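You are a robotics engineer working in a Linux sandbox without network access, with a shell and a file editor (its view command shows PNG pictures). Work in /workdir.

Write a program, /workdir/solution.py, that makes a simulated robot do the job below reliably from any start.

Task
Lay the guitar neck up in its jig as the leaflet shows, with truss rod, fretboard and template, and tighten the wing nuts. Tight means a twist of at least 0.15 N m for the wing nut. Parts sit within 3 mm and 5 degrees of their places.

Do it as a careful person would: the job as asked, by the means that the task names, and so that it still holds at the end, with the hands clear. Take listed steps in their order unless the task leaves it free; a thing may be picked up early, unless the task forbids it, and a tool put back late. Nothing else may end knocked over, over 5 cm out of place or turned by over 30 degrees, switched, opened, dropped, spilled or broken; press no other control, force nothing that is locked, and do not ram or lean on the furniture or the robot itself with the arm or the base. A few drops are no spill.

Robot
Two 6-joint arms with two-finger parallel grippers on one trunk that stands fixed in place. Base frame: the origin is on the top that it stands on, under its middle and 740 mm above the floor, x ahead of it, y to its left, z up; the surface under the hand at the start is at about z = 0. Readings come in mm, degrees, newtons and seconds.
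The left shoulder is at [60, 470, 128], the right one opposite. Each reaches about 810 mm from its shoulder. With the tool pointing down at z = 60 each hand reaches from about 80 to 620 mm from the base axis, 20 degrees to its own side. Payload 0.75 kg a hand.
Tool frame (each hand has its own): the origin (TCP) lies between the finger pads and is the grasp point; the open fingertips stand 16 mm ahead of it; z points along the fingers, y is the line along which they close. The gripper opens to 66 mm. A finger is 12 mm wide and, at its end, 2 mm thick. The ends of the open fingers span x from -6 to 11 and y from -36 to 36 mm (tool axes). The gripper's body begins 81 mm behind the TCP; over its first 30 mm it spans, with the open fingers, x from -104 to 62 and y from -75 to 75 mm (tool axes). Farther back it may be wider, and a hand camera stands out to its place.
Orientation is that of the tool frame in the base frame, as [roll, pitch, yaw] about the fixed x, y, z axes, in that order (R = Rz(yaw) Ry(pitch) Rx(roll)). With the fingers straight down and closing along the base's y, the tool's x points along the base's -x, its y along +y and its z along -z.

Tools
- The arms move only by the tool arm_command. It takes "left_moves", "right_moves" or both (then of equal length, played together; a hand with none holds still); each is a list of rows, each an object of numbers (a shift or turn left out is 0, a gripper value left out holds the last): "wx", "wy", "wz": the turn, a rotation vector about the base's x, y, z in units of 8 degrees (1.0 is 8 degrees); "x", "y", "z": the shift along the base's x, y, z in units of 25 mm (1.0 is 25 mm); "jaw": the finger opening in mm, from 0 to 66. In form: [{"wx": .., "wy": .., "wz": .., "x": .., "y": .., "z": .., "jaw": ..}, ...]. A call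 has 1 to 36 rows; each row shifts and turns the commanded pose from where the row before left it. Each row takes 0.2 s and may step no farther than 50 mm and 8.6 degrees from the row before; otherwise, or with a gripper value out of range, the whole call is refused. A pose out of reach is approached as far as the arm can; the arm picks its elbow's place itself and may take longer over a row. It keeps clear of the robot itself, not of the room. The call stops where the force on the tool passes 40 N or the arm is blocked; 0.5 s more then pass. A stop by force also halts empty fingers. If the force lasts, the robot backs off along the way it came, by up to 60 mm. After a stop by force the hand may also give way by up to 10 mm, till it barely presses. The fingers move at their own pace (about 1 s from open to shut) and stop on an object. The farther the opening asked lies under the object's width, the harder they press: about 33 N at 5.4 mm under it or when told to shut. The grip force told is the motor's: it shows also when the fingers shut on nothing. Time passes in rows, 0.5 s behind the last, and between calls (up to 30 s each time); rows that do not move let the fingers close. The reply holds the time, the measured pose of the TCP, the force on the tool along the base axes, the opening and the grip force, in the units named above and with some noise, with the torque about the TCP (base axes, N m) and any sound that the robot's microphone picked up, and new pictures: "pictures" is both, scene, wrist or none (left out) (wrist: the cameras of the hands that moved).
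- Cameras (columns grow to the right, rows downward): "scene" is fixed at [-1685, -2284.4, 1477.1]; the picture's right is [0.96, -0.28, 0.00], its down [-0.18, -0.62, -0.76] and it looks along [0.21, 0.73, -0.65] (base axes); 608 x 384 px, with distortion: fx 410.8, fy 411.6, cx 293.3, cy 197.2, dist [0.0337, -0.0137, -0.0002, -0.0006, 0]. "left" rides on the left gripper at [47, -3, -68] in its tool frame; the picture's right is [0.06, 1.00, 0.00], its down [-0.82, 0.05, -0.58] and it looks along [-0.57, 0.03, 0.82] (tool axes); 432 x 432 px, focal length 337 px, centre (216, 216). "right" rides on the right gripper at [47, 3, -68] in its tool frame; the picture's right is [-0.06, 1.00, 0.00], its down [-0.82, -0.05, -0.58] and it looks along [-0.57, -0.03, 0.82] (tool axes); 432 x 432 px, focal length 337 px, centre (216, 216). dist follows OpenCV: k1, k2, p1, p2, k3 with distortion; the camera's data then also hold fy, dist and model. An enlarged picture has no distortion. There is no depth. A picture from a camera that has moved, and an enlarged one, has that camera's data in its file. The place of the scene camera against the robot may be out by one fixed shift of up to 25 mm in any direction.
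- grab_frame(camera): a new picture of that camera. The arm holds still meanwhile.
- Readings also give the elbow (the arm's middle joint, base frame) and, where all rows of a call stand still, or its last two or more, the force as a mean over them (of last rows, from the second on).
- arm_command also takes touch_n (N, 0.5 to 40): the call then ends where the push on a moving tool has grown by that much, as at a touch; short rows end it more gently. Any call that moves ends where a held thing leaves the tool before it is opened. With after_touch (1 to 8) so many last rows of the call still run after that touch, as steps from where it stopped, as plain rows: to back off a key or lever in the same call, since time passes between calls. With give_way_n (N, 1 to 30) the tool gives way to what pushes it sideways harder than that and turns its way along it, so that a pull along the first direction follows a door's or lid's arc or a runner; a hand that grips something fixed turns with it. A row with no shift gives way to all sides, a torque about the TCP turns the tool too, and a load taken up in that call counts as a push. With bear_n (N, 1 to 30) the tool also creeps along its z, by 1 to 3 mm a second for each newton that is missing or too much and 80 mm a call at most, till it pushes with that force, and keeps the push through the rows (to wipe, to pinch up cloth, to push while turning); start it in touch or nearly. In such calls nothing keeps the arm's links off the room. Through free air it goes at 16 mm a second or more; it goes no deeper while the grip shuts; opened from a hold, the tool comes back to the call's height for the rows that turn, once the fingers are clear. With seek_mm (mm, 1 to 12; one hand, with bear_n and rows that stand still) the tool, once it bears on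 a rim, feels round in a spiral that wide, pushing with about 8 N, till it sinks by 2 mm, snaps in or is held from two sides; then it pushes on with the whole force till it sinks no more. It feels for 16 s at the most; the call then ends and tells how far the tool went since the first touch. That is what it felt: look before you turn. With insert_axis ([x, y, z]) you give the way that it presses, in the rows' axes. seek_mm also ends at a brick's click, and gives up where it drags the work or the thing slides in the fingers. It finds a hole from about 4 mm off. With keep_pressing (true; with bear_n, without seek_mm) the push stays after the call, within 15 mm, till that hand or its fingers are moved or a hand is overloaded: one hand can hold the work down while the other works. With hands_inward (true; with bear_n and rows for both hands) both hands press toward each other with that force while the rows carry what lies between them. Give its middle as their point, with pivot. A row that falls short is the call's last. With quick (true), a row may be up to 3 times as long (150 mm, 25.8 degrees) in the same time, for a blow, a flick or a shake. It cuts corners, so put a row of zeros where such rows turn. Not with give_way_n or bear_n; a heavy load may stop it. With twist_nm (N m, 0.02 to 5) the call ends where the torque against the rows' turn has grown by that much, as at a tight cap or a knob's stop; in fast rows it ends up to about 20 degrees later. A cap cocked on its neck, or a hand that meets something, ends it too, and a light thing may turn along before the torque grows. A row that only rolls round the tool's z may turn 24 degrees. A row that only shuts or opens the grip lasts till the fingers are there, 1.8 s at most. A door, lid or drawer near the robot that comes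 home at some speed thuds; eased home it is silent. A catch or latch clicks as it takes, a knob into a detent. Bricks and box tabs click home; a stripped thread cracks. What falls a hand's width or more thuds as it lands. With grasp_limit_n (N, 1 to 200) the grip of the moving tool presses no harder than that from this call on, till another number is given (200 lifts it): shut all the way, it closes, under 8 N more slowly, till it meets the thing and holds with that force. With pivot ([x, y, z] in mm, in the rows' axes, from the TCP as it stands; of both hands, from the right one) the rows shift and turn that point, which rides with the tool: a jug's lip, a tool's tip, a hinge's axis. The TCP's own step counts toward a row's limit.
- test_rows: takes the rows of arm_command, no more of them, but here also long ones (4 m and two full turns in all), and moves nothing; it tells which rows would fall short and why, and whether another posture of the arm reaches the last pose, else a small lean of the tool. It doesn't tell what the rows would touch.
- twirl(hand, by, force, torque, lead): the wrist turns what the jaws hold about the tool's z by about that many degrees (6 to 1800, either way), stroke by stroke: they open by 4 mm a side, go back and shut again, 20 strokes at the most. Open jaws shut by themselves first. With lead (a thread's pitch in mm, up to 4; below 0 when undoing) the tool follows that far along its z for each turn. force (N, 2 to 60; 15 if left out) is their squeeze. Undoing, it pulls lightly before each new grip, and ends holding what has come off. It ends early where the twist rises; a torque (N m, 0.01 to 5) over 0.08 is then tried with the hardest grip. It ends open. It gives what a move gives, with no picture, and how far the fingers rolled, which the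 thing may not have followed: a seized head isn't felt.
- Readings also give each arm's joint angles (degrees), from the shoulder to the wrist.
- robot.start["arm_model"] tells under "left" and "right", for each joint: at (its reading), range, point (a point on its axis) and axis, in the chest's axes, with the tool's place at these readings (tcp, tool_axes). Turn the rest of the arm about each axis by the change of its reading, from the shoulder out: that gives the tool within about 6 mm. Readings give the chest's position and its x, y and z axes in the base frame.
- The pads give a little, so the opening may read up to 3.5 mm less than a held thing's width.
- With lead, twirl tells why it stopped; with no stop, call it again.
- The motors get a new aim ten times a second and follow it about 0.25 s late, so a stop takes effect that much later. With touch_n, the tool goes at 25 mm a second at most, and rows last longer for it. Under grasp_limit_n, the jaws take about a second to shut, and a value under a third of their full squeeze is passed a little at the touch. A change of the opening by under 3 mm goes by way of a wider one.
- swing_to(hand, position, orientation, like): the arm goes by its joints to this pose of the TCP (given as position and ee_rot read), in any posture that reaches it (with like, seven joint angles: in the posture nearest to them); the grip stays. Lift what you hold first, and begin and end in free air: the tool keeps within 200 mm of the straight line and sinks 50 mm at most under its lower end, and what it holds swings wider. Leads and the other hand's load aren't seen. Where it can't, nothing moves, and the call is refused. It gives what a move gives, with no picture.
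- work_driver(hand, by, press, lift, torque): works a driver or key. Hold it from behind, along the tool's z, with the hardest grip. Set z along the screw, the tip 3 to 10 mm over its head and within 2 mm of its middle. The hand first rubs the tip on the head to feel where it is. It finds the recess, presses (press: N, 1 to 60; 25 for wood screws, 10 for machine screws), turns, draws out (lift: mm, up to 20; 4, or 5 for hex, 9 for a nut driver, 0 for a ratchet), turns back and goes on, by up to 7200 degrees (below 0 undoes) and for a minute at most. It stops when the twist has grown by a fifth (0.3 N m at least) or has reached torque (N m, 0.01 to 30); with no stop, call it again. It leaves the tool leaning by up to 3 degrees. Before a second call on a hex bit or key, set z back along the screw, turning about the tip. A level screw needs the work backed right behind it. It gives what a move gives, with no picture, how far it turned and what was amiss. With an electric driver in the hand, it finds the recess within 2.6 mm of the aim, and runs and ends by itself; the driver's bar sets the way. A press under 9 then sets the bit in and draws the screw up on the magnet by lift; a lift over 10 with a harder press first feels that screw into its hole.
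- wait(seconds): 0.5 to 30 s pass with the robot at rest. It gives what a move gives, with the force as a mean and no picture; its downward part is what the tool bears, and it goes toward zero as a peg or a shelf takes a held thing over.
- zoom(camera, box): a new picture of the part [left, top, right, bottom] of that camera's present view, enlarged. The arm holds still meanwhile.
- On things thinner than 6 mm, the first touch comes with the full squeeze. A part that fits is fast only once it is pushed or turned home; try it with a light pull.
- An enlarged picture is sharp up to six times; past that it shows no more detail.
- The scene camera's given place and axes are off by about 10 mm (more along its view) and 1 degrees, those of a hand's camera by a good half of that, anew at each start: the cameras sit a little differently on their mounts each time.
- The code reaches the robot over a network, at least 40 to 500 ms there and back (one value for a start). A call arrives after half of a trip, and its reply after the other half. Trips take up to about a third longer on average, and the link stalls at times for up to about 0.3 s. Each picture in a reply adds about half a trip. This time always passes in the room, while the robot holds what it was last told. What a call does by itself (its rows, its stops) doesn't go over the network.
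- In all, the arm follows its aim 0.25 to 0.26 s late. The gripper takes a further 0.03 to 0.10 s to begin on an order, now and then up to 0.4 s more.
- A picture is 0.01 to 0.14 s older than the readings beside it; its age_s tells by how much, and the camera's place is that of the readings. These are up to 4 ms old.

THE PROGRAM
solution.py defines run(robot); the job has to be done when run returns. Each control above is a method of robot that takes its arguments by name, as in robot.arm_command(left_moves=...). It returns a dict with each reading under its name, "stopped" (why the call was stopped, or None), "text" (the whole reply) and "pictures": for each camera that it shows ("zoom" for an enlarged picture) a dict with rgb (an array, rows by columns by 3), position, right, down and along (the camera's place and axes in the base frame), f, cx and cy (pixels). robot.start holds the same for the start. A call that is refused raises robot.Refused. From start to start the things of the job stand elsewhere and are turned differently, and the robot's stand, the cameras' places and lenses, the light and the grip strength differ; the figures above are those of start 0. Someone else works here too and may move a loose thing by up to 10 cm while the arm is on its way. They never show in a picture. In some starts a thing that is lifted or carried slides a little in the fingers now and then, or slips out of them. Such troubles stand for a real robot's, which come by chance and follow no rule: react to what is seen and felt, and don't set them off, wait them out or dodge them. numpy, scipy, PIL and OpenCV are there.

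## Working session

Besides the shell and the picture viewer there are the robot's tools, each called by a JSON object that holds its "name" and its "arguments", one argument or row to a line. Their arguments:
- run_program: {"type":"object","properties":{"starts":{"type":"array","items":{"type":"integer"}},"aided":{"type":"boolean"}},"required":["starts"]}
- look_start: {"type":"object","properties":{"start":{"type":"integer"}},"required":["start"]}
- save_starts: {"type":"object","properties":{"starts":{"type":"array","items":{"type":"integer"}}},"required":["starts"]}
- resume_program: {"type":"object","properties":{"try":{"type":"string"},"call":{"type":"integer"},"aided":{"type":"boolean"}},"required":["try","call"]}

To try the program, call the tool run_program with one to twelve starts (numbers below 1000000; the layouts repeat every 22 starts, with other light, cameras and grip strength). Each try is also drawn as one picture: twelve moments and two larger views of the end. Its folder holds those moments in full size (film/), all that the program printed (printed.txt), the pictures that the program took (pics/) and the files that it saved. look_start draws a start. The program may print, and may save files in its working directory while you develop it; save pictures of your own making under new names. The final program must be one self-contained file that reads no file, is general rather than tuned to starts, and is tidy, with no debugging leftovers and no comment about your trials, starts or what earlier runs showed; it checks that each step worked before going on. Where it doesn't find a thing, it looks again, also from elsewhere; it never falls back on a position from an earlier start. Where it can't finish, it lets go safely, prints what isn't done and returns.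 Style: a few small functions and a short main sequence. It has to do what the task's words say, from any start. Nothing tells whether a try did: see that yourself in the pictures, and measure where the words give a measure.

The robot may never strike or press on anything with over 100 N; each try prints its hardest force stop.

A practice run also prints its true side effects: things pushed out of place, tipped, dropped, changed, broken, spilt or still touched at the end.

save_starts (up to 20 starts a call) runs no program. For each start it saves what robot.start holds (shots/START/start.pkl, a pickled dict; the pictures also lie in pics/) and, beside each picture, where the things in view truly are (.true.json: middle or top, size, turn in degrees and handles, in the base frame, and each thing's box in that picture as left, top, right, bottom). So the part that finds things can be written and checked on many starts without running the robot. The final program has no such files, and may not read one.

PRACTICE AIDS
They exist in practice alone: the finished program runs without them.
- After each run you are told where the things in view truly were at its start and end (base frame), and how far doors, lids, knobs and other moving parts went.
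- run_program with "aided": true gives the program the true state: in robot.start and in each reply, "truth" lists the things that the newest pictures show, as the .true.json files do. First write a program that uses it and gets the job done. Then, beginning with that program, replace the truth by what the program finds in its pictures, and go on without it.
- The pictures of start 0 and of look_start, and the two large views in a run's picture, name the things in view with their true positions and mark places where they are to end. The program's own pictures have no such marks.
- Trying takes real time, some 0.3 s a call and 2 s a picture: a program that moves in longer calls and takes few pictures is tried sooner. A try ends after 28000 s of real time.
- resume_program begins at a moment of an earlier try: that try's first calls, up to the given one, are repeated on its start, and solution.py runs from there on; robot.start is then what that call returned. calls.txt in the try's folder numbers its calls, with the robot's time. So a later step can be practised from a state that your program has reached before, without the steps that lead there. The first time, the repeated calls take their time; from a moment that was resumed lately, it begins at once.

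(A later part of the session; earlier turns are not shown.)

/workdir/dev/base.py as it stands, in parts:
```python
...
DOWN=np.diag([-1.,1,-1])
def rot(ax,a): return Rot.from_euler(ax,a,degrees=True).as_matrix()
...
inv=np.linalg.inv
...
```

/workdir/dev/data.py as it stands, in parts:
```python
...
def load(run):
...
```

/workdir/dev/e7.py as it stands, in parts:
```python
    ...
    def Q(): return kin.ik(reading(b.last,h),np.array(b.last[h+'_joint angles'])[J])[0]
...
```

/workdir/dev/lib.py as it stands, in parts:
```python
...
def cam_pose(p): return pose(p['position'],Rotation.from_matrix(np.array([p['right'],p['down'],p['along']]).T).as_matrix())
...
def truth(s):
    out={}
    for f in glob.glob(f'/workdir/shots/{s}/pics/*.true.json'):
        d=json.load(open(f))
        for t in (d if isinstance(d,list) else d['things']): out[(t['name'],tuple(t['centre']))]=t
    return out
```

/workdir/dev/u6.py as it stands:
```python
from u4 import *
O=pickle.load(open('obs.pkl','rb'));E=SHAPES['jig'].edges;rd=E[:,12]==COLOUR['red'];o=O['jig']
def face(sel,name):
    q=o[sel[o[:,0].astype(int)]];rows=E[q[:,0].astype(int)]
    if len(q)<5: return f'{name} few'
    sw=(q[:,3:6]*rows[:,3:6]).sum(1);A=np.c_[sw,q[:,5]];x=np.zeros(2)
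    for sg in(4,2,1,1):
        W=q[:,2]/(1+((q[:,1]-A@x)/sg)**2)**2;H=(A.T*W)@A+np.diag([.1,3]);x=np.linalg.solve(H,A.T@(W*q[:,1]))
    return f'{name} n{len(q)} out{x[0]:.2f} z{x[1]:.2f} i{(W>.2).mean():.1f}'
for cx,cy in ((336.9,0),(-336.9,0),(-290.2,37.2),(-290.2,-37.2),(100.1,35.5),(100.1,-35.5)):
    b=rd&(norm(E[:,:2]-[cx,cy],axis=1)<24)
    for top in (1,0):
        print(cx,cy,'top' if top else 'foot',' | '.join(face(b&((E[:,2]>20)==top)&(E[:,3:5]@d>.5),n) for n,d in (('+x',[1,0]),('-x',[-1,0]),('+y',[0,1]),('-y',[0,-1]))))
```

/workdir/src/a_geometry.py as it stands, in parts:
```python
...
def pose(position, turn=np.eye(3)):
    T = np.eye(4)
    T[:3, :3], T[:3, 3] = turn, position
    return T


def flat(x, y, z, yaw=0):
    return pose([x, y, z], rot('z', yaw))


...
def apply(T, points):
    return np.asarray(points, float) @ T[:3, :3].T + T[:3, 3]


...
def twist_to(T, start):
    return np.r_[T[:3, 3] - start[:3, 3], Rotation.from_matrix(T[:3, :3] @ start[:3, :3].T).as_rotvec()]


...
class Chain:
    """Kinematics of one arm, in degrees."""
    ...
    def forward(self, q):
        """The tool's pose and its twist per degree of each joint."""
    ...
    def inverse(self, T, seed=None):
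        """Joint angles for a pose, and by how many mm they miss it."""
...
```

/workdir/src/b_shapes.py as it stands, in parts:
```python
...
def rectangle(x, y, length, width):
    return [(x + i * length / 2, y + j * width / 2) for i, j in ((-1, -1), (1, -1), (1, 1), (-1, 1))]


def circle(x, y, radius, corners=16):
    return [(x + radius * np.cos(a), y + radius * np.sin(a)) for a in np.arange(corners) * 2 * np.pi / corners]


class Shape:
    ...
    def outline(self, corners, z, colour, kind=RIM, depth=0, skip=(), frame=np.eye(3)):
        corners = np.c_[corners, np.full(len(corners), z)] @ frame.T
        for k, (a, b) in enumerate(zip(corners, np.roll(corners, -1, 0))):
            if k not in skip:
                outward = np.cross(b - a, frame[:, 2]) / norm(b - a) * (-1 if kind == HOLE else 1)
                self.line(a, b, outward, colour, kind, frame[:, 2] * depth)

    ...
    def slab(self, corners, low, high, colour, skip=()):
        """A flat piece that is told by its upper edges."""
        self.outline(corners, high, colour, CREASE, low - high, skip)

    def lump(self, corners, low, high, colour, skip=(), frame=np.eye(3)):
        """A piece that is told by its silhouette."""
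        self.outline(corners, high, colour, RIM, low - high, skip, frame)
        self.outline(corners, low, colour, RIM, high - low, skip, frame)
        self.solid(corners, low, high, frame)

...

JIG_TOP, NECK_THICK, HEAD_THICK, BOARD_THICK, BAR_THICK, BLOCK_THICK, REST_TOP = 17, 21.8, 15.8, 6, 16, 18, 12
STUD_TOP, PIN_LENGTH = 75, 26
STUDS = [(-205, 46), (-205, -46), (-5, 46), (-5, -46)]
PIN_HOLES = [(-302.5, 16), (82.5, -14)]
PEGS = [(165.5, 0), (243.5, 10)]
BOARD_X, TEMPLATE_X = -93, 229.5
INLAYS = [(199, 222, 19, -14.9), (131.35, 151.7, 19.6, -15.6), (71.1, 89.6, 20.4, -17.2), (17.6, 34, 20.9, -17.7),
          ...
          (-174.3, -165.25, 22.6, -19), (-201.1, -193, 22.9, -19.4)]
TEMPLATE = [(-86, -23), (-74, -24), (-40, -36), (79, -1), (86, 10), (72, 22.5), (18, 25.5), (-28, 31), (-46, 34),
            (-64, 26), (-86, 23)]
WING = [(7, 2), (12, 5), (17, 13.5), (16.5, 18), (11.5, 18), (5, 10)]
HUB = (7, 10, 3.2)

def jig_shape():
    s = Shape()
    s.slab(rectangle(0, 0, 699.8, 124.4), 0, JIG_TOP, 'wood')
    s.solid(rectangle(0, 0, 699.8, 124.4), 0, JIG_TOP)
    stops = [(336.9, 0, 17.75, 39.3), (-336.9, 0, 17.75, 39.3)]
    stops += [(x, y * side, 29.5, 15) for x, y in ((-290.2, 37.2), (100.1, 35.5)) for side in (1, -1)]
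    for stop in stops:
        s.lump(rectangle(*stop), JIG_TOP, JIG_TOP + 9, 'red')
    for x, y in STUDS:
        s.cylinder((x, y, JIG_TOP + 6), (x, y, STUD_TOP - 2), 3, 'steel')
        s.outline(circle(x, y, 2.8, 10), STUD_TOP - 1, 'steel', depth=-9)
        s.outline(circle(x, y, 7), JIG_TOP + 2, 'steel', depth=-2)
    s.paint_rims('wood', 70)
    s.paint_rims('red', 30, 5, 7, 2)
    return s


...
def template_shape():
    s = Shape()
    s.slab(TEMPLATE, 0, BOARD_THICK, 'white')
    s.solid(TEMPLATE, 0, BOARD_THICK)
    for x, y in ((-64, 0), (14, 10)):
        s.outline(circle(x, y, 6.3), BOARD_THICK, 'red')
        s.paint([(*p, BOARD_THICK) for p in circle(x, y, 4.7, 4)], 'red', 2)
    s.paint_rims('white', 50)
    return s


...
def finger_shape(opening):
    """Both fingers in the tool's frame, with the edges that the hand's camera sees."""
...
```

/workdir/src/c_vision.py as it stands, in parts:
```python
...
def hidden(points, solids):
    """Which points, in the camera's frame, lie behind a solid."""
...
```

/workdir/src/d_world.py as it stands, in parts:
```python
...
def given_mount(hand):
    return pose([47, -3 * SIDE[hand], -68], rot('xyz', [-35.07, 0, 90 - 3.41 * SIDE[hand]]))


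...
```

View /workdir/pics/a.png

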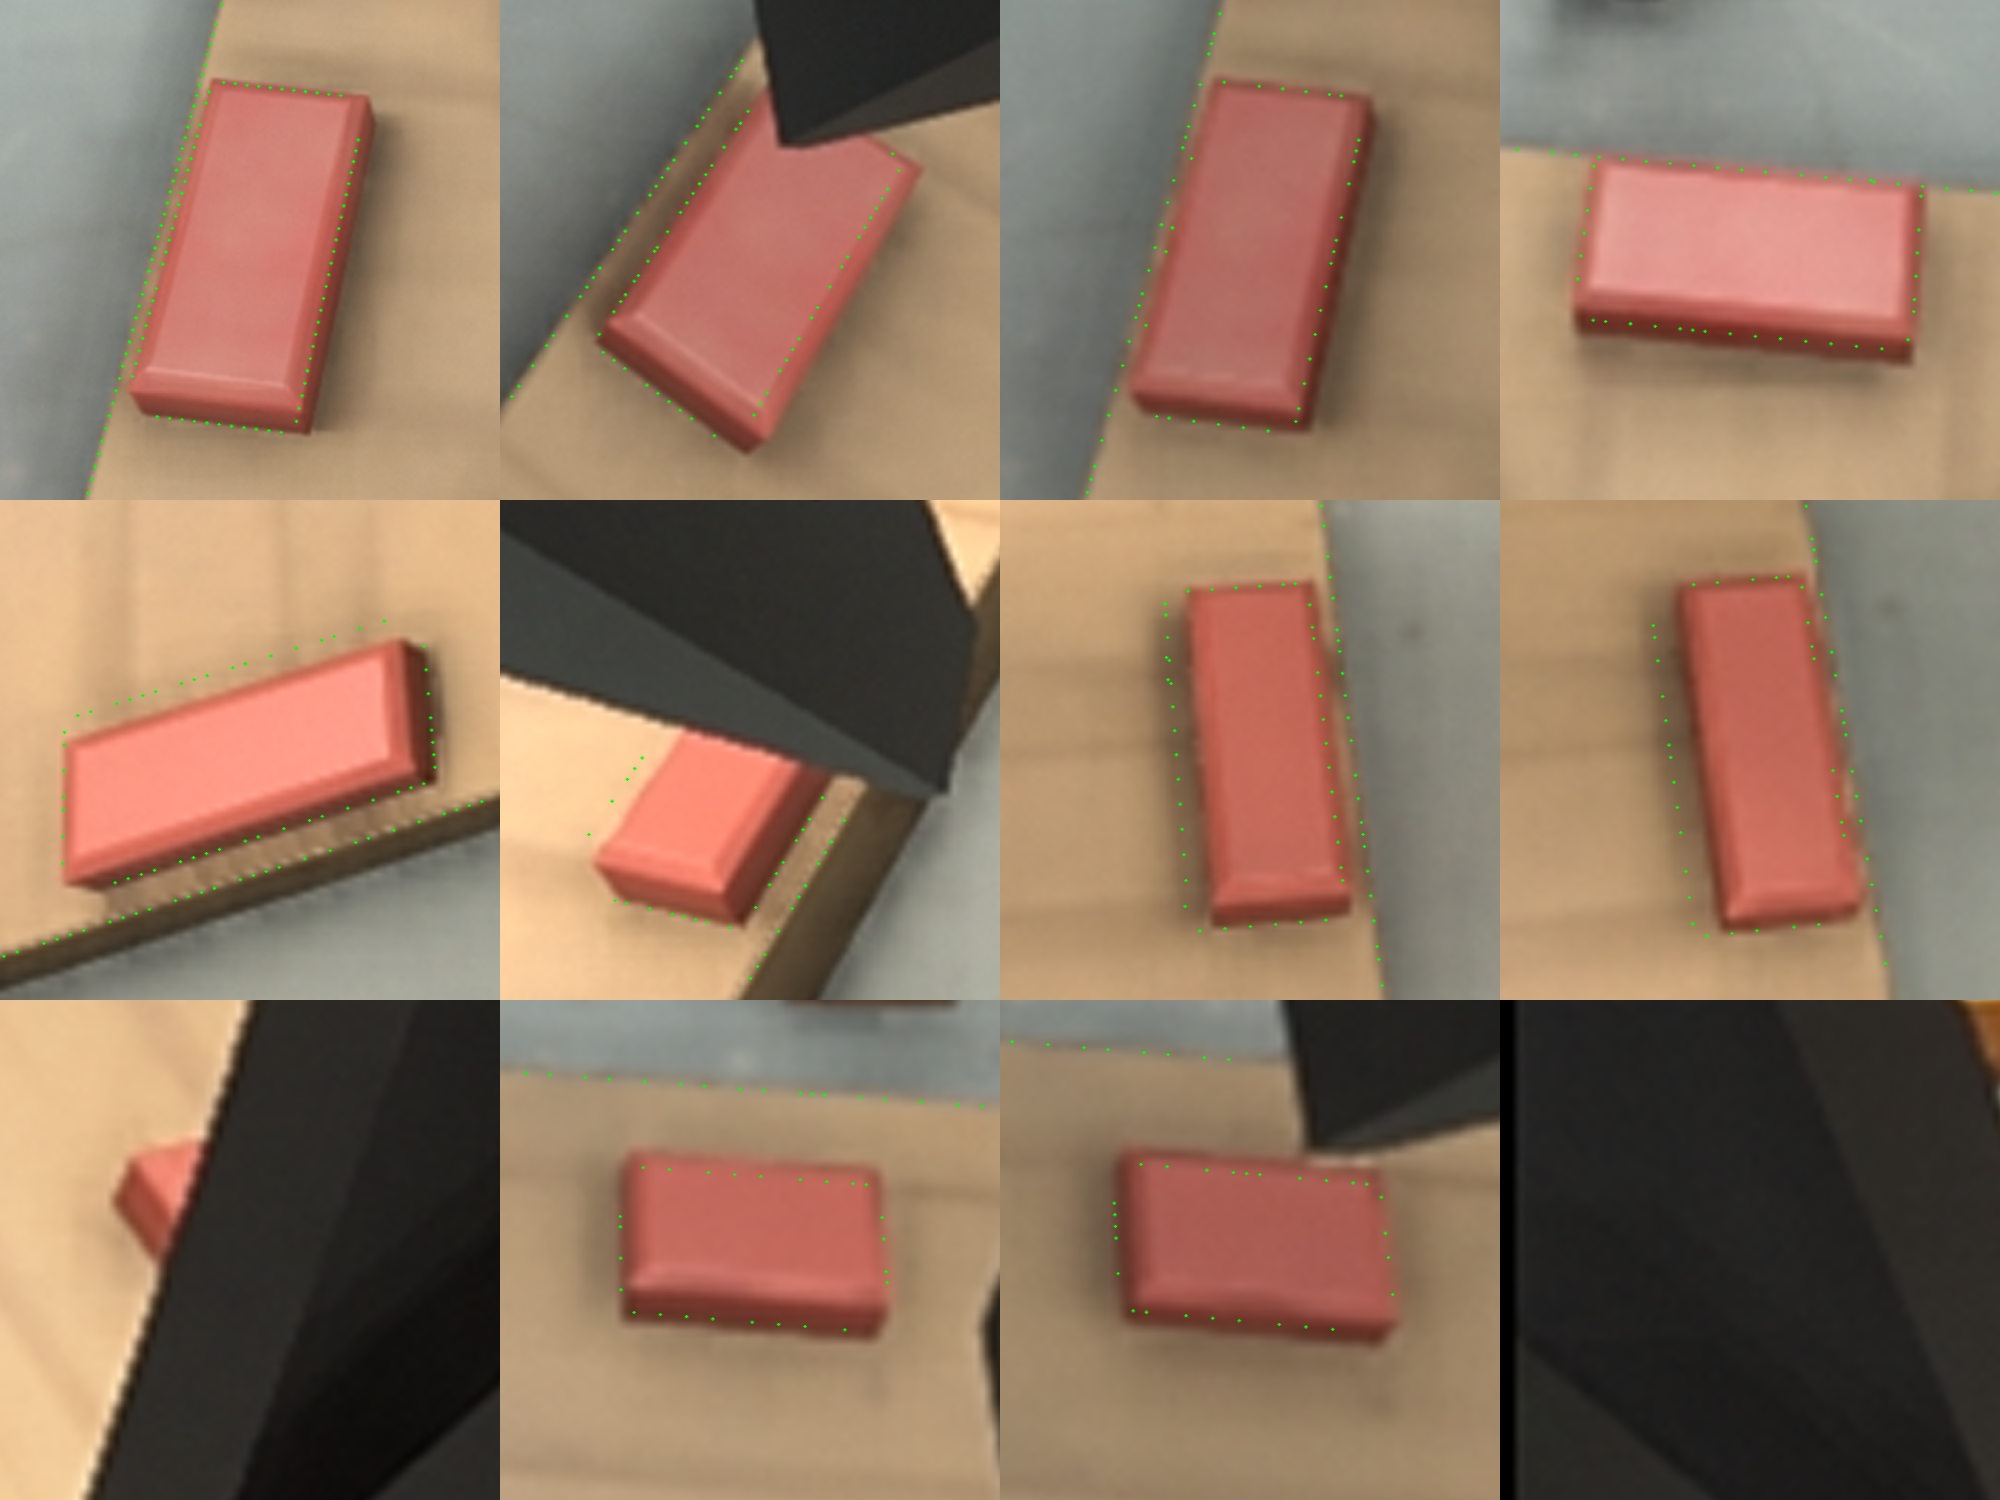

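```bash
cd /workdir; python3 - <<'E'
p='src/b_shapes.py';s=open(p).read()
s=s.replace("""JIG_TOP, NECK_THICK, HEAD_THICK, BOARD_THICK, BAR_THICK, BLOCK_THICK, REST_TOP = 17, 21.8, 15.8, 6, 16, 18, 12
STUD_TOP, PIN_LENGTH = 75, 26""","""JIG_TOP, NECK_THICK, HEAD_THICK, BOARD_THICK, BAR_THICK, BLOCK_THICK, REST_TOP = 17.8, 21.8, 15.8, 6, 16, 18, 12
STUD_TOP, PIN_LENGTH = 75, 26""")
s=s.replace("PEGS = [(165.5, 0), (243.5, 10)]\nBOARD_X, TEMPLATE_X = -93, 229.5","PEGS = [(165.5, 0), (243.5, 10)]\nNECK_X, BOARD_X, TEMPLATE_X = 2.4, -93, 229.5")
s=s.replace("""TEMPLATE = [(-86, -23), (-74, -24), (-40, -36), (79, -1), (86, 10), (72, 22.5), (18, 25.5), (-28, 31), (-46, 34),
            (-64, 26), (-86, 23)]""","""TEMPLATE = [(-86, -23), (-74, -23.7), (-40, -35.8), (24, -18.6), (78.5, -1.2), (86.2, 10.6), (72, 23), (22, 24.8),
            (-28, 30.7), (-46, 34.2), (-64, 26.2), (-86, 23.2)]""")
s=s.replace("HUB = (7, 10, 3.2)","HUB = (7.1, 9.9, 3.1)")
s=s.replace("s.slab(rectangle(0, 0, 699.8, 124.4), 0, JIG_TOP, 'wood')","s.slab(rectangle(0, 0, 699.8, 124.4), 0, JIG_TOP - .8, 'wood')")
s=s.replace("""    stops = [(336.9, 0, 17.75, 39.3), (-336.9, 0, 17.75, 39.3)]
    stops += [(x, y * side, 29.5, 15) for x, y in ((-290.2, 37.2), (100.1, 35.5)) for side in (1, -1)]""","""    stops = [(338.5, 0, 15.6, 40), (-335.9, 0, 19.8, 40)]
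    stops += [(x, y * side, 30, width) for x, y, width in ((-290.1, 37.3, 15.5), (100, 35.4, 18.8)) for side in (1, -1)]""")
s=s.replace("s.lump(rectangle(*stop), JIG_TOP, JIG_TOP + 9, 'red')","s.lump(rectangle(*stop), JIG_TOP, JIG_TOP + 8.3, 'red')")
s=s.replace("s.outline(circle(x, y, 2.8, 10), STUD_TOP - 1, 'steel', depth=-9)","s.outline(circle(x, y, 2.8, 10), STUD_TOP - .6, 'steel', depth=-9)")
s=s.replace("circle(x, y, 6.3), BOARD_THICK, 'red')","circle(x, y, 6.4), BOARD_THICK, 'red')")
open(p,'w').write(s)
E
cd dev; (time OMP_NUM_THREADS=1 python3 u4.py) 2>&1 | cut -c1-150 | head -60;  OMP_NUM_THREADS=1 python3 u6.py
```

```text
jig 135 [0.13 0.41 0.6  0.72]
neck 77 [0.09 0.87 1.   1.  ]
rod 97 [0.65 0.83 0.97 1.  ]
board 95 [0.64 0.7  0.77 0.82]
template 55 [0.68 0.83 1.   1.  ]
bar 86 [0.61 0.73 0.9  0.96]
block 53 [0.41 0.66 0.91 1.  ]
pin 20 [0.   0.09 0.11 0.13]
nut 63 [0.28 0.31 0.45 0.54]
jig stud(-205, 46) 563 xyz,swell [-0.17 -0.15 -0.   -0.52] +- [0.06 0.09 1.83 0.05] inl 0.75
jig stud(-205, -46) 941 xyz,swell [-0.24 -0.02 -0.   -0.14] +- [0.02 0.03 1.83 0.01] inl 0.87
jig stud(-5, 46) 832 xyz,swell [-0.33  0.09 -0.   -0.41] +- [0.07 0.08 1.83 0.05] inl 0.7
jig stud(-5, -46) 668 xyz,swell [-0.07 -0.04 -0.    0.05] +- [0.07 0.05 1.83 0.04] inl 0.87
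jig studtop 527 xyz,swell [-0.12  0.05 -1.16 -0.66] +- [0.05 0.07 0.13 0.07] inl 0.76
jig washer 1363 xyz,swell [-0.13  0.15  0.13  0.07] +- [0.04 0.04 0.11 0.03] inl 0.84
jig heel in top0 318 xyz,swell [-0.    0.09  0.12  0.08] +- [1.83 0.09 0.22 0.1 ] inl 0.89
jig heel out top0 312 xyz,swell [-0.    0.05  0.24 -0.04] +- [1.83 0.28 0.3  0.28] inl 0.95
jig heel +x top0 228 xyz,swell [-0.02  0.    0.1  -0.02] +- [1.29 1.83 0.37 1.29] inl 0.69
jig heel -x top0 84 xyz,swell [ 0.02 -0.    0.03 -0.02] +- [1.29 1.83 0.96 1.29] inl 0.88
jig heel in top1 363 xyz,swell [ 0.    0.13  0.39 -0.02] +- [1.83 0.07 0.29 0.07] inl 0.99
jig heel out top1 364 xyz,swell [0.   0.05 0.05 0.  ] +- [1.83 0.05 0.16 0.08] inl 0.98
jig heel +x top1 179 xyz,swell [-0.12 -0.    0.76 -0.12] +- [1.29 1.83 0.39 1.29] inl 0.92
jig heel -x top1 287 xyz,swell [ 0.02  0.    0.11 -0.02] +- [1.29 1.83 0.22 1.29] inl 0.9
jig nut in top0 197 xyz,swell [0.   0.15 0.15 0.25] +- [1.83 0.32 0.54 0.34] inl 0.81
jig nut out top0 235 xyz,swell [ 0.   -0.86  0.28 -0.74] +- [1.83 0.18 0.52 0.23] inl 0.77
jig nut +x top0 104 xyz,swell [-0.19 -0.    1.9  -0.19] +- [1.37 1.83 1.23 1.37] inl 0.1
jig nut -x top0 237 xyz,swell [-0.04 -0.    0.3   0.04] +- [1.29 1.83 0.32 1.29] inl 0.56
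jig nut in top1 257 xyz,swell [ 0.    0.22 -0.23  0.34] +- [1.83 0.13 0.44 0.18] inl 0.79
jig nut out top1 225 xyz,swell [-0.    0.29 -0.44  0.52] +- [1.83 0.19 0.51 0.18] inl 0.92
jig nut +x top1 222 xyz,swell [-0.07 -0.    0.66 -0.07] +- [1.29 1.83 0.2  1.29] inl 0.98
jig nut -x top1 83 xyz,swell [ 0.21  0.    0.64 -0.21] +- [1.33 1.83 0.66 1.33] inl 1.0
jig end in top0 617 xyz,swell [ 0.15 -0.    0.2  -0.01] +- [0.04 1.83 0.4  0.09] inl 0.61
jig end out top0 159 xyz,swell [0.53 0.   4.01 0.71] +- [0.09 1.83 0.7  0.13] inl 0.75
jig end side top0 424 xyz,swell [ 0.   -0.44  0.53 -0.39] +- [1.83 0.09 0.34 0.13] inl 0.77
jig end in top1 284 xyz,swell [ 0.05  0.    0.51 -0.04] +- [0.04 1.83 0.23 0.06] inl 0.92
jig end out top1 508 xyz,swell [0.38 0.   0.43 0.2 ] +- [0.04 1.83 0.14 0.05] inl 0.94
jig end side top1 438 xyz,swell [-0.    0.08 -0.17  0.16] +- [1.83 0.04 0.18 0.08] inl 0.97
neck (165.5, 0) 207 xyz,swell [ 0.14  0.38 -2.33 -0.3 ] +- [0.16 0.1  0.5  0.09] inl 0.6
neck (243.5, 10) 122 xyz,swell [ 0.9   0.07 -0.87 -1.01] +- [0.18 0.18 0.79 0.13] inl 0.75
neck (-302.5, 16) 314 xyz,swell [-0.01  0.02  0.34 -0.06] +- [0.03 0.03 0.11 0.02] inl 1.0
neck (82.5, -14) 244 xyz,swell [-0.07  0.   -0.18  0.01] +- [0.09 0.06 0.13 0.04] inl 1.0
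template (-64, 0) 445 xyz,swell [ 0.05 -0.07  0.11  0.08] +- [0.06 0.08 0.16 0.03] inl 0.99
template (14, 10) 530 xyz,swell [0.03 0.31 0.2  0.  ] +- [0.05 0.09 0.14 0.04] inl 0.99
nut bore 609 xyz,swell [ 0.02  0.01 -0.36 -0.23] +- [0.02 0.02 0.04 0.01] inl 0.94
nut top 437 xyz,swell [ 0.01  0.04 -0.46  0.21] +- [0.05 0.03 0.16 0.05] inl 0.55
nut foot 364 xyz,swell [ 0.06 -0.04  0.47  0.13] +- [0.05 0.04 0.15 0.06] inl 0.71
nut wingtop 175 xyz,swell [ 0.   -0.06 -0.27 -0.27] +- [1.83 0.04 1.29 1.29] inl 0.59
pin side 231 xyz,swell [ 0.03  0.15 -0.    0.01] +- [0.03 0.05 1.83 0.03] inl 0.27
pin top 80 xyz,swell [ 0.02  0.06 -0.29  0.53] +- [0.16 0.11 0.44 0.17] inl 0.34

real	1m8.713s
user	2m6.583s
sys	0m4.274s
336.9 0 top +x n188 out0.54 z0.66 i0.9 | -x n181 out-0.07 z0.44 i0.9 | +y n130 out0.28 z-0.02 i1.0 | -y n32 out-0.22 z-0.02 i1.0
336.9 0 foot +x n102 out0.30 z0.12 i0.6 | -x n246 out-0.24 z-0.06 i0.7 | +y n29 out-2.75 z0.05 i0.8 | -y n145 out-0.02 z0.26 i0.9
-336.9 0 top +x n103 out0.06 z0.19 i1.0 | -x n320 out-0.15 z0.26 i1.0 | +y n207 out0.06 z0.11 i0.9 | -y n69 out0.15 z-0.24 i1.0
-336.9 0 foot +x n371 out0.09 z-0.04 i0.5 | -x n57 out-0.06 z0.11 i0.8 | +y n41 out-0.23 z-0.05 i0.3 | -y n209 out-0.07 z0.21 i0.9
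-290.2 37.2 top +x n78 out-0.21 z0.18 i0.9 | -x n140 out0.00 z0.15 i0.9 | +y n307 out0.04 z0.07 i1.0 | -y n27 out-0.14 z0.02 i1.0
-290.2 37.2 foot +x n133 out-0.05 z0.06 i0.7 | -x n23 out-0.04 z-0.02 i0.8 | +y few | -y n275 out-0.02 z0.10 i0.9
-290.2 -37.2 top +x n101 out-0.21 z0.44 i0.9 | -x n147 out-0.05 z-0.01 i0.9 | +y n336 out0.14 z0.30 i1.0 | -y n57 out0.02 z-0.17 i1.0
-290.2 -37.2 foot +x n95 out-0.04 z-0.03 i0.7 | -x n61 out-0.03 z0.04 i0.9 | +y n43 out0.15 z0.01 i0.6 | -y n309 out-0.11 z0.18 i1.0
100.1 35.5 top +x n102 out-0.11 z0.54 i1.0 | -x n40 out0.07 z0.21 i1.0 | +y n167 out0.68 z-0.22 i0.9 | -y n22 out0.07 z-0.02 i1.0
100.1 35.5 foot +x n36 out-5.46 z-0.02 i0.5 | -x n104 out0.08 z0.25 i0.6 | +y n24 out-1.67 z0.01 i0.4 | -y n189 out0.07 z0.08 i0.8
100.1 -35.5 top +x n120 out-0.05 z0.47 i1.0 | -x n43 out0.07 z0.01 i1.0 | +y n235 out0.52 z-0.13 i0.8 | -y n58 out0.23 z-0.05 i0.9
100.1 -35.5 foot +x n68 out-0.70 z0.02 i0.2 | -x n133 out-0.02 z0.02 i0.5 | +y n8 out0.39 z0.00 i0.8 | -y n211 out0.08 z0.14 i0.8
```

```bash
cd /workdir/dev; cat > v1.py <<'E'
from lib import *
st=pickle.load(open('/workdir/shots/0/start.pkl','rb'));c=Chain(st,'left');print(c.limits.T,c.points,c.axes,c.home,sep='\n')
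for e in (-20,-10,0,5,10,15,20,25,30,40,66,120,150):
    q=c.home.copy();q[2]=e;T=c.forward(q)[0];print(e,norm(T[:3,3]-200*T[:3,2]-c.points[1]).round(1),end='; ')
print()
for z in (18,60,150,300):
    print(z,[(r,c.inverse(flat(60+r,470,z)@DOWN)[0][[1,2,4]].round().tolist(),round(c.inverse(flat(60+r,470,z)@DOWN)[1])) for r in (100,130,160,200,300,450,560)])
for s in range(22):
    t=truth(s);g=lambda n:[(*map(int,v['centre'][:2]),int(v['yaw'])) for (k,_),v in t.items() if k==n]
    print(s,'neck',g('routed neck blank'),'nuts',g('wing nut'),'bars',g('clamp bar'),'leaf',g('leaflet'),[k for k,_ in t if 'jig' in k])
E
python3 v1.py | tr -d ' '
```

```text
[[-175.-104.2.-175.-105.-175.]
[175.70.178.175.126.175.]]
[[60.470.79.9]
[60.470.127.9]
[136.2376.4409.]
[260.1224.3448.1]
[322.1148.3467.6]
[320.6149.9362.9]]
[[0.0.-1.]
[0.780.630.]
[0.780.630.]
[-0.620.76-0.2]
[0.780.63-0.]
[0.01-0.021.]]
[50.8312.0266.70.05102.4750.46]
-20583.6;-10595.6;0603.0;5605.1;10605.9;15605.6;20604.2;25601.6;30597.9;40587.0;66538.1;120353.0;150213.5;
18[(100,[-38.0,166.0,52.0],0),(130,[-29.0,161.0,48.0],0),(160,[-21.0,156.0,45.0],0),(200,[-13.0,149.0,44.0],0),(300,[4.0,129.0,47.0],0),(450,[27.0,93.0,60.0],0),(560,[49.0,52.0,78.0],0)]
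60[(100,[-46.0,160.0,67.0],0),(130,[-37.0,156.0,62.0],0),(160,[-29.0,151.0,58.0],0),(200,[-20.0,145.0,55.0],0),(300,[-1.0,126.0,56.0],0),(450,[24.0,90.0,67.0],0),(560,[47.0,48.0,85.0],0)]
150[(100,[-52.0,144.0,88.0],0),(130,[-45.0,141.0,84.0],0),(160,[-37.0,138.0,80.0],0),(200,[-29.0,132.0,77.0],0),(300,[-9.0,115.0,74.0],0),(450,[19.0,79.0,82.0],0),(560,[51.0,24.0,105.0],0)]
300[(100,[-46.0,112.0,114.0],0),(130,[-41.0,110.0,111.0],0),(160,[-35.0,107.0,108.0],0),(200,[-28.0,103.0,105.0],0),(300,[-10.0,87.0,103.0],0),(450,[24.0,42.0,114.0],0),(560,[45.0,10.0,122.0],64)]
0neck[(237,136,-89)]nuts[]bars[(626,-204,58),(515,47,-86)]leaf[(695,136,-91)][]
1neck[(225,78,-92)]nuts[]bars[(506,-11,-96),(513,-65,-90)]leaf[(696,141,-91)][]
2neck[(227,-75,-87)]nuts[]bars[(514,-152,-87),(553,-213,102)]leaf[(698,73,-89)][]
3neck[(174,-31,-95)]nuts[]bars[(510,-55,-93),(514,-125,78)]leaf[(692,72,-90)][]
4neck[(189,-27,-90)]nuts[]bars[(460,-140,-92),(574,-353,-11)]leaf[(646,7,-90)][]
5neck[(192,-41,-77)]nuts[]bars[(504,-66,-89),(511,-127,-99)]leaf[(696,55,-88)][]
6neck[(182,-6,-97)]nuts[]bars[(505,34,-94),(520,-16,-84)]leaf[(699,166,-90)][]
7neck[(215,145,-93)]nuts[]bars[(517,-70,-87),(510,-116,-89)]leaf[(691,51,-91)][]
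8neck[(171,-18,94)]nuts[]bars[(508,-162,-93),(513,-215,-90)]leaf[(697,-8,-91)][]
9neck[(151,-5,96)]nuts[(357,337,167),(481,437,-60),(301,410,-162),(341,455,33)]bars[(507,-117,-92),(507,-194,-84)]leaf[(692,-30,-90)][]
10neck[(236,-42,-91)]nuts[]bars[(495,-181,-130),(611,-349,174)]leaf[(692,-30,-90)][]
11neck[(231,-6,-90)]nuts[]bars[(515,-162,-82),(506,-230,-87)]leaf[(692,-30,-90)][]
12neck[(155,74,81)]nuts[(429,450,-179)]bars[(489,-189,18),(658,-300,155)]leaf[(691,770,-90)][]
13neck[(178,5,-79)]nuts[]bars[(509,73,-84),(509,-49,-94)]leaf[(507,-720,-90),(694,188,-92)][]
14neck[(182,24,102)]nuts[]bars[(514,-68,-78),(589,-221,168)]leaf[(692,70,-90)][]
15neck[(219,-86,-94)]nuts[]bars[(526,-98,-104),(519,-160,-91)]leaf[(698,43,-90)][]
16neck[(240,54,-90)]nuts[]bars[(523,-94,154),(611,-248,175)]leaf[(694,88,-88)][]
17neck[(145,-12,89)]nuts[(608,231,64)]bars[(508,-157,-95),(260,-146,178)]leaf[(692,-30,-90)][]
18neck[(136,34,86)]nuts[]bars[(257,-12,150),(515,-246,-95)]leaf[(692,-30,-90)][]
19neck[(155,-63,-88)]nuts[]bars[(463,-148,-81),(466,-227,-96)]leaf[(642,-23,-90)][]
20neck[(182,-113,-92)]nuts[]bars[(476,-187,-89),(465,-262,-82)]leaf[(646,-95,-90)][]
21neck[(239,-70,-90)]nuts[]bars[(513,-205,-90),(513,-265,-90)]leaf[(684,-66,-90)][]
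```

```bash
cd /workdir/dev; cat > v2.py <<'E'
from lib import *
st=pickle.load(open('/workdir/shots/0/start.pkl','rb'));c=Chain(st,'left')
g=np.dstack(np.meshgrid(np.arange(50,700,20),np.arange(-20,680,20),indexing='ij')).reshape(-1,2);r=norm(g-[60,470],axis=1)
g=g[(r>115)&(r<650)&(norm(g,axis=1)>100)&((g[:,0]<620)|(g[:,1]<420))];G=np.c_[g,np.full(len(g),8.)]
M=given_mount('left');sol=[p@M-[0,0,0,3] for p in finger_shape(66).solids]
def tool(v): return pose(v[:3],rot('yz',[v[4],v[3]]))@DOWN
def qual(v):
    if v[1]<140 or v[2]<220 or v[0]>480 or abs(v[4])>35: return None
    T=tool(v);q,m=c.inverse(T)
    if m>.5 or q[4]>118 or abs(q[5])>160 or q[2]<35 or abs(q[3])>60 or q[4]<20: return None
    C=T@M;P=apply(inv(C),G);u=P[:,:2]/np.maximum(P[:,2:],1)*337
    d=norm(P,axis=1);s=337*C[2,3]/d**2
    return s*(abs(u).max(1)<180)*(P[:,2]>0)*~hidden(P,sol)
def score(Q): m=np.max(Q,0);return np.minimum(m,.6).mean()*3+np.minimum(m,.85).mean()+.3*np.minimum(np.sort(Q,0)[-2],.5).mean()
rng=np.random.default_rng(int(sys.argv[2]));n=int(sys.argv[1]);V=[];Q=[]
while len(V)<n:
    v=rng.uniform([100,140,230,-120,-10],[480,600,360,120,30]);q=qual(v)
    if q is not None: V.append(v);Q.append(q)
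b=score(Q)
for it in range(9000):
    k=rng.integers(n);v=V[k]+rng.normal(size=5)*[30,30,15,20,6]*rng.choice([.3,1,3]);q=qual(v)
    if q is None: continue
    s=score(Q[:k]+[q]+Q[k+1:])
    if s>b-.004*(1-it/7000): b=s;V[k]=v;Q[k]=q
m=np.max(Q,0);print(n,round(b,3),np.percentile(m,[1,3,10,50]),(m<.45).sum(),len(m));print(np.round(V).astype(int).tolist());print([c.inverse(tool(v))[0].round().tolist() for v in V]);print(g[m<.45].tolist())
E
export OMP_NUM_THREADS=1; (python3 v2.py 5 0; python3 v2.py 6 0) > /tmp/a & (python3 v2.py 5 1; python3 v2.py 6 1) > /tmp/b; wait; cat /tmp/a /tmp/b | tr -d ' '
```

```text
52.648[0.530.60.650.79]1940
[[370,142,312,-154,21],[395,585,279,-20,21],[112,148,323,-4,12],[471,320,373,142,33],[236,445,294,98,28]]
[[56.0,19.0,50.0,-21.0,106.0,-106.0],[-13.0,11.0,68.0,-13.0,118.0,-37.0],[74.0,-2.0,74.0,12.0,111.0,74.0],[14.0,-1.0,69.0,13.0,81.0,158.0],[-23.0,-34.0,112.0,29.0,107.0,82.0]]
[[430,-20]]
62.677[0.430.610.680.83]12940
[[427,141,283,-142,28],[232,551,304,-4,12],[210,164,319,24,30],[479,466,349,92,31],[223,435,294,99,27],[480,391,283,-67,13]]
[[53.0,30.0,39.0,-29.0,108.0,-99.0],[-20.0,-23.0,99.0,-6.0,115.0,-26.0],[48.0,1.0,76.0,31.0,110.0,80.0],[-13.0,19.0,45.0,34.0,117.0,95.0],[-21.0,-37.0,114.0,28.0,107.0,86.0],[15.0,22.0,49.0,-12.0,116.0,-56.0]]
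[[450,-20],[450,0],[470,-20],[470,0],[470,20],[490,0],[490,20],[510,20],[530,40],[610,520],[610,540],[610,560]]
52.644[0.570.610.660.79]0940
[[269,477,305,108,29],[428,276,224,-6,19],[479,584,343,-90,16],[290,141,250,-29,18],[169,174,366,89,32]]
[[-29.0,-28.0,107.0,30.0,105.0,86.0],[25.0,25.0,58.0,7.0,115.0,21.0],[-8.0,21.0,39.0,-17.0,117.0,-106.0],[52.0,21.0,58.0,8.0,117.0,25.0],[60.0,-22.0,91.0,16.0,83.0,151.0]]
[]
62.692[0.540.590.640.83]1940
[[212,591,285,279,20],[247,276,326,76,13],[477,600,302,-68,14],[119,144,285,-35,17],[341,149,421,176,32],[424,350,244,-26,20]]
[[-18.0,-35.0,112.0,-20.0,98.0,-103.0],[37.0,-18.0,91.0,13.0,102.0,116.0],[-11.0,21.0,47.0,-15.0,113.0,-85.0],[73.0,4.0,76.0,12.0,114.0,41.0],[61.0,12.0,40.0,-27.0,107.0,-137.0],[20.0,19.0,63.0,-3.0,118.0,-8.0]]
[[410,660]]
```

```bash
cd /workdir; cat dev/e6.py dev/e7.py; tail -n 30 runs/010_start2/printed.txt | cut -c1-220; head -c 1500 runs/011_start2/printed.txt; head -8 runs/010_start2/calls.txt | cut -c1-200
```

```text
def run(robot):
    b=Bot(robot);rng=np.random.default_rng(1);h='left';kin=b.kin[h];b.cmd[h]=pose(b.cmd[h][:3,3],DOWN)
    def Q(): return kin.ik(reading(b.last,h),np.array(b.last[h+'_joint angles'])[J])[0]
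    def send(qs):
        rr=[]
        for q in qs: T=kin.fk(q);rr+=rows(b.cmd[h],T,n=1);b.cmd[h]=T
        return b.call('arm_command',**{h+'_moves':rr})
    def swing(q):
        T=kin.fk(q);b.cmd[h]=T
        return b.call('swing_to',hand=h,position=T[:3,3].tolist(),orientation=Rot.from_matrix(T[:3,:3]).as_euler('xyz',degrees=True).tolist(),like=np.insert(q,2,0).tolist())
    T0=pose([370,200,100],rot('z',90)@DOWN);b.move({h:T0});q0=kin.ik(T0,Q())[0]
    t=time.time()
    for i in range(6): send([q0]);print('zero',Q()-q0,b.last['time'])
    print('wall',time.time()-t);t=time.time()
    for i in range(3): b.call('wait',seconds=10);print('wait',Q()-q0,b.last['time'])
    print('wall',time.time()-t);t=time.time()
    r=swing(q0);print(r['text'][:300]);print('swing',Q()-q0,b.last['time'])
    for j in (0,1,4,5):
        out=[]
        for c in [-1,-.5,0,.5,.6,.7,.8,.9,1,1.1,1.2,1,.8,.6,.4,.3,.2,.1,0]:
            qd=q0.copy();qd[j]+=c;swing(qd);out.append(Q()-qd)
        print('joint',j,np.array(out)[:,j],'others sd',np.std(out,0),b.last['time'])
    print('wall',time.time()-t);t=time.time()
    for i in range(3): send([q0]);print('zero',Q()-q0,b.last['time'])
    b.save()
def run(robot):
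    b=Bot(robot);rng=np.random.default_rng(1);h='left';kin=b.kin[h]
    def Q(): return kin.ik(reading(b.last,h),np.array(b.last[h+'_joint angles'])[J])[0]
    def send(qs):
        rr=[]
        for q in qs: T=kin.fk(q);rr+=rows(b.cmd[h],T,n=1);b.cmd[h]=T
        return b.call('arm_command',**{h+'_moves':rr})
    def swing(q):
        T=kin.fk(q);b.cmd[h]=T
        return b.call('swing_to',hand=h,position=T[:3,3].tolist(),orientation=Rot.from_matrix(T[:3,:3]).as_euler('xyz',degrees=True).tolist(),like=np.insert(q,2,0).tolist())
    T0=pose([370,200,100],rot('z',90)@DOWN);q0=kin.ik(T0,Q()+[0,0,0,0,0,90])[0];swing(q0);print(b.last['time'])
    D=np.array([1.2,2.2,1.8,1.5,1.5,2.0])
    for name,prof in(('fast',[1,1,0]),('slow',[1,1,.66,.33,0]),('fast+hold',[1,1,0,0,0]),('big',[2,2,1,0])):
        for kind in('same','rand'):
            E=[];C=[]
            for k in range(7):
                qd=q0+rng.normal(0,.4,6)*(kind=='rand')
                send([qd-D*a for a in prof]);E.append(Q()-qd);C.append(deg(delta(reading(b.last,h),kin.fk(qd))))
            print(name,kind,'mean',np.mean(E,0),'sd',np.std(E,0),'cart',np.std(C,0))
    for j in(4,5):
        out=[]
        for c in np.arange(0,2.5,.125):
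            qd=q0.copy();qd[j]+=c;send([qd-D*a for a in(1,1,0)]);out.append(Q()[j]-qd[j])
        print(j,np.array(out))
    b.save()
zero [ 0.18  0.15 -1.21 -0.    1.98 -0.61] 4.5
zero [ 0.17  0.15 -1.18 -0.    1.96 -0.62] 5.4
zero [ 0.16  0.15 -1.15 -0.    1.92 -0.63] 6.3
zero [ 0.17  0.15 -1.09 -0.    1.86 -0.52] 7.2
zero [ 0.16  0.15 -1.06 -0.    1.84 -0.53] 8.1
zero [ 0.16  0.14 -1.01 -0.    1.79 -0.54] 9.0
wall 6.335533142089844
wait [ 0.08  0.22 -0.94  0.06  1.86 -0.53] 19.7
wait [ 0.04  0.2  -0.82  0.06  1.76 -0.48] 30.4
wait [-0.04  0.28 -0.85  0.12  1.78 -0.57] 41.1
wall 27.88998007774353
time: 42.0
left_position: [369.6, 200.4, 97.7]
left_ee_rot: [179.6, 0.3, -90.5]
left_wrist_force: [0.6, 0.2, 2.5]
left_moment: [0.06, 0.02, -0.07]
left_width: 65.9
left_finger_force: 0.0
left_joint angles: [41.0, 14.3, 0.0, 96.5, 0.1, 69.7, 130.5]
left_elbow: [158.3, 384.7, 403.8]
right_position: [2
swing [-0.02  0.36 -0.06  0.03  0.2  -0.53] 42.0
joint 0 [ 0.38 -0.11 -0.33 -0.28 -0.25 -0.29 -0.37 -0.44 -0.53 -0.28 -0.24 -0.02  0.21  0.31  0.3   0.39  0.3   0.4   0.27] others sd [0.32 0.05 0.15 0.09 0.11 0.11] 59.1
joint 1 [1.47 0.88 0.42 0.1  0.43 0.37 0.36 0.28 0.17 0.24 0.44 0.66 0.82 1.04 1.24 1.33 1.43 1.52 1.46] others sd [0.03 0.49 0.04 0.03 0.19 0.07] 76.1
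joint 4 [ 0.37 -0.37  0.04 -0.45  0.17  0.11 -0.05 -0.15 -0.24 -0.35  0.15  0.37  0.05  0.27  0.34  0.39 -0.14 -0.04  0.06] others sd [0.02 0.09 0.04 0.06 0.26 0.06] 93.2
joint 5 [ 0.7   0.04 -0.16 -0.17 -0.19 -0.29 -0.09 -0.18 -0.29 -0.04 -0.15  0.05  0.25  0.44  0.52  0.62  0.72  0.82  0.05] others sd [0.01 0.04 0.04 0.05 0.06 0.37] 110.2
wall 77.76267099380493
zero [0.06 0.99 0.53 0.03 0.18 0.06] 111.1
zero [0.06 0.98 0.52 0.03 0.2  0.06] 112.0
zero [ 0.09  0.95  0.54 -0.04  0.13  0.12] 113.1
1.8
fast same mean [-0.19  0.22 -0.09 -0.24 -0.05 -0.22] sd [0.1  0.09 0.13 0.12 0.12 0.12] cart [0.33 0.41 0.33 0.1  0.08 0.04]
fast rand mean [-0.27  0.2   0.13 -0.18 -0.18 -0.29] sd [0.12 0.1  0.13 0.13 0.16 0.1 ] cart [0.57 0.32 0.58 0.14 0.1  0.13]
slow same mean [-0.28  0.18  0.15 -0.2  -0.24 -0.29] sd [0.04 0.11 0.11 0.05 0.1  0.05] cart [0.32 0.26 0.53 0.05 0.07 0.06]
slow rand mean [-0.29  0.31 -0.07 -0.17 -0.02 -0.26] sd [0.03 0.1  0.14 0.07 0.15 0.09] cart [0.19 0.33 0.5  0.07 0.09 0.08]
fast+hold same mean [-0.27  0.28  0.   -0.05  0.02 -0.44] sd [0.09 0.14 0.25 0.14 0.21 0.16] cart [0.47 0.66 0.34 0.15 0.08 0.06]
fast+hold rand mean [-0.28  0.17  0.26 -0.09 -0.2  -0.38] sd [0.11 0.11 0.14 0.14 0.15 0.14] cart [0.3  0.34 0.6  0.11 0.12 0.11]
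Traceback (most recent call last):
  File "solution.py", line 89, in run
    send([qd-D*a for a in prof]);E.append(Q()-qd);C.append(deg(delta(reading(b.last,h),kin.fk(qd))))
    ~~~~^^^^^^^^^^^^^^^^^^^^^^^^
  File "solution.py", line 78, in send
    return b.call('arm_command',**{h+'_moves':rr})
           ~~~~~~^^^^^^^^^^^^^^^^^^^^^^^^^^^^^^^^^
  File "solution.py", line 46, in call
    r=getattr(s.r,name)(**k)
2 4.5 s arm_command
3 5.4 s arm_command
4 6.3 s arm_command
5 7.2 s arm_command
6 8.1 s arm_command
7 9.0 s arm_command
8 19.7 s wait
```

```bash
cd /workdir/dev; cat > v3.py <<'E'
from lib import *
for s in (0,3,7,12,21,23):
    st=pickle.load(open(f'/workdir/shots/{s}/start.pkl','rb'))
    for h in SIDE:
        T=pose(st[h+'_position'],rot('xyz',st[h+'_ee_rot']));p=st['pictures'][h];d=twist_to(inv(T)@cam_pose(p),given_mount(h));print(s,h,d[:3],np.degrees(d[3:]),p['f'],st[h+'_ee_rot'],end=' | ')
    print()
g=np.dstack(np.meshgrid(np.arange(180,420,10.),np.arange(0,380,10.),indexing='ij')).reshape(-1,2)
def clear(c,th):
    u=np.array([np.cos(np.radians(th)),np.sin(np.radians(th))]);v=np.array([-u[1],u[0]]);out=[]
    for p,r in(((0,0),45),((60,470),105),((60,-470),105)):
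        d=np.array(p)-c;out.append(np.hypot(np.maximum(abs(d@u)-328,0),np.maximum(abs(d@v)-42,0))-r)
    out.append(560-(c[:,0]+328*abs(u[0])+42*abs(v[0])));out.append((560-norm(c-[60,470],axis=1))*2);out.append(norm(c-[60,470],axis=1)-180)
    return np.min(out,0)
ths=np.arange(-90,91,7.5);D=norm(g[:,None]-g,axis=2);V=np.zeros(len(g));B=[]
for th in ths:
    M=V[None]+(D/25)**2;B.append(M.argmin(1));V=M.min(1)+np.exp(-clear(g,th)/15)*100
k=V.argmin();path=[]
for b in B[::-1]: path.append(k);k=b[k]
for th,k in zip(ths,path[::-1]): print(th,g[k],clear(g[k:k+1],th).round(),end='; ')
E
python3 v3.py
```

```text
0 left [-0.27 -0.97  0.07] [-0.07 -0.11  0.05] 336.8 [179.1, -0.8, 179.7] | 0 right [-0.56 -0.27 -1.21] [-0.08 -0.07  0.04] 336.8 [-179.1, -0.8, -179.6] | 
3 left [-0.9  -0.35 -0.3 ] [ 0.1  -0.08 -0.1 ] 336.8 [178.9, -0.6, 179.8] | 3 right [-0.37  0.09 -1.51] [ 0.07 -0.05  0.03] 336.8 [-179.1, -0.8, -179.4] | 
7 left [-0.44  0.67  0.09] [ 0.08  0.01 -0.16] 336.8 [179.3, -0.9, 179.8] | 7 right [ 0.03  0.4  -1.59] [ 0.1   0.02 -0.12] 336.8 [-179.5, -0.3, -179.5] | 
12 left [-0.8   0.26  0.11] [-0.03 -0.03  0.03] 336.8 [-179.5, -1.5, -179.8] | 12 right [-0.3   0.19 -1.51] [-0.05  0.03  0.05] 336.8 [-179.5, -0.9, -180.0] | 
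21 left [-1.39 -0.85 -0.03] [ 0.05 -0.07 -0.05] 336.8 [179.0, -0.7, 179.7] | 21 right [-0.55  0.19 -1.7 ] [ 0.05 -0.05 -0.03] 336.8 [-179.1, -0.7, -179.9] | 
23 left [ 1.17 -0.13 -0.  ] [-0.    0.01  0.04] 336.8 [179.2, -0.9, 179.9] | 23 right [ 0.19 -0.38 -1.25] [0.02 0.   0.08] 336.8 [-179.2, -0.6, -179.4] | 
-90.0 [270.  10.] [109.]; -82.5 [270.   0.] [90.]; -75.0 [270.   0.] [80.]; -67.5 [260.   0.] [78.]; -60.0 [250.   0.] [71.]; -52.5 [230.  10.] [69.]; -45.0 [210.  30.] [81.]; -37.5 [190.  60.] [76.]; -30.0 [180.  90.] [75.]; -22.5 [180. 120.] [61.]; -15.0 [180. 150.] [52.]; -7.5 [180. 170.] [49.]; 0.0 [180. 190.] [52.]; 7.5 [180. 210.] [49.]; 15.0 [180. 230.] [52.]; 22.5 [180. 250.] [61.]; 30.0 [200. 280.] [55.]; 37.5 [230. 320.] [42.]; 45.0 [250. 340.] [47.]; 52.5 [270. 340.] [57.]; 60.0 [290. 340.] [70.]; 67.5 [300. 340.] [93.]; 75.0 [310. 340.] [102.]; 82.5 [310. 340.] [102.]; 90.0 [310. 340.] [102.]; 
```

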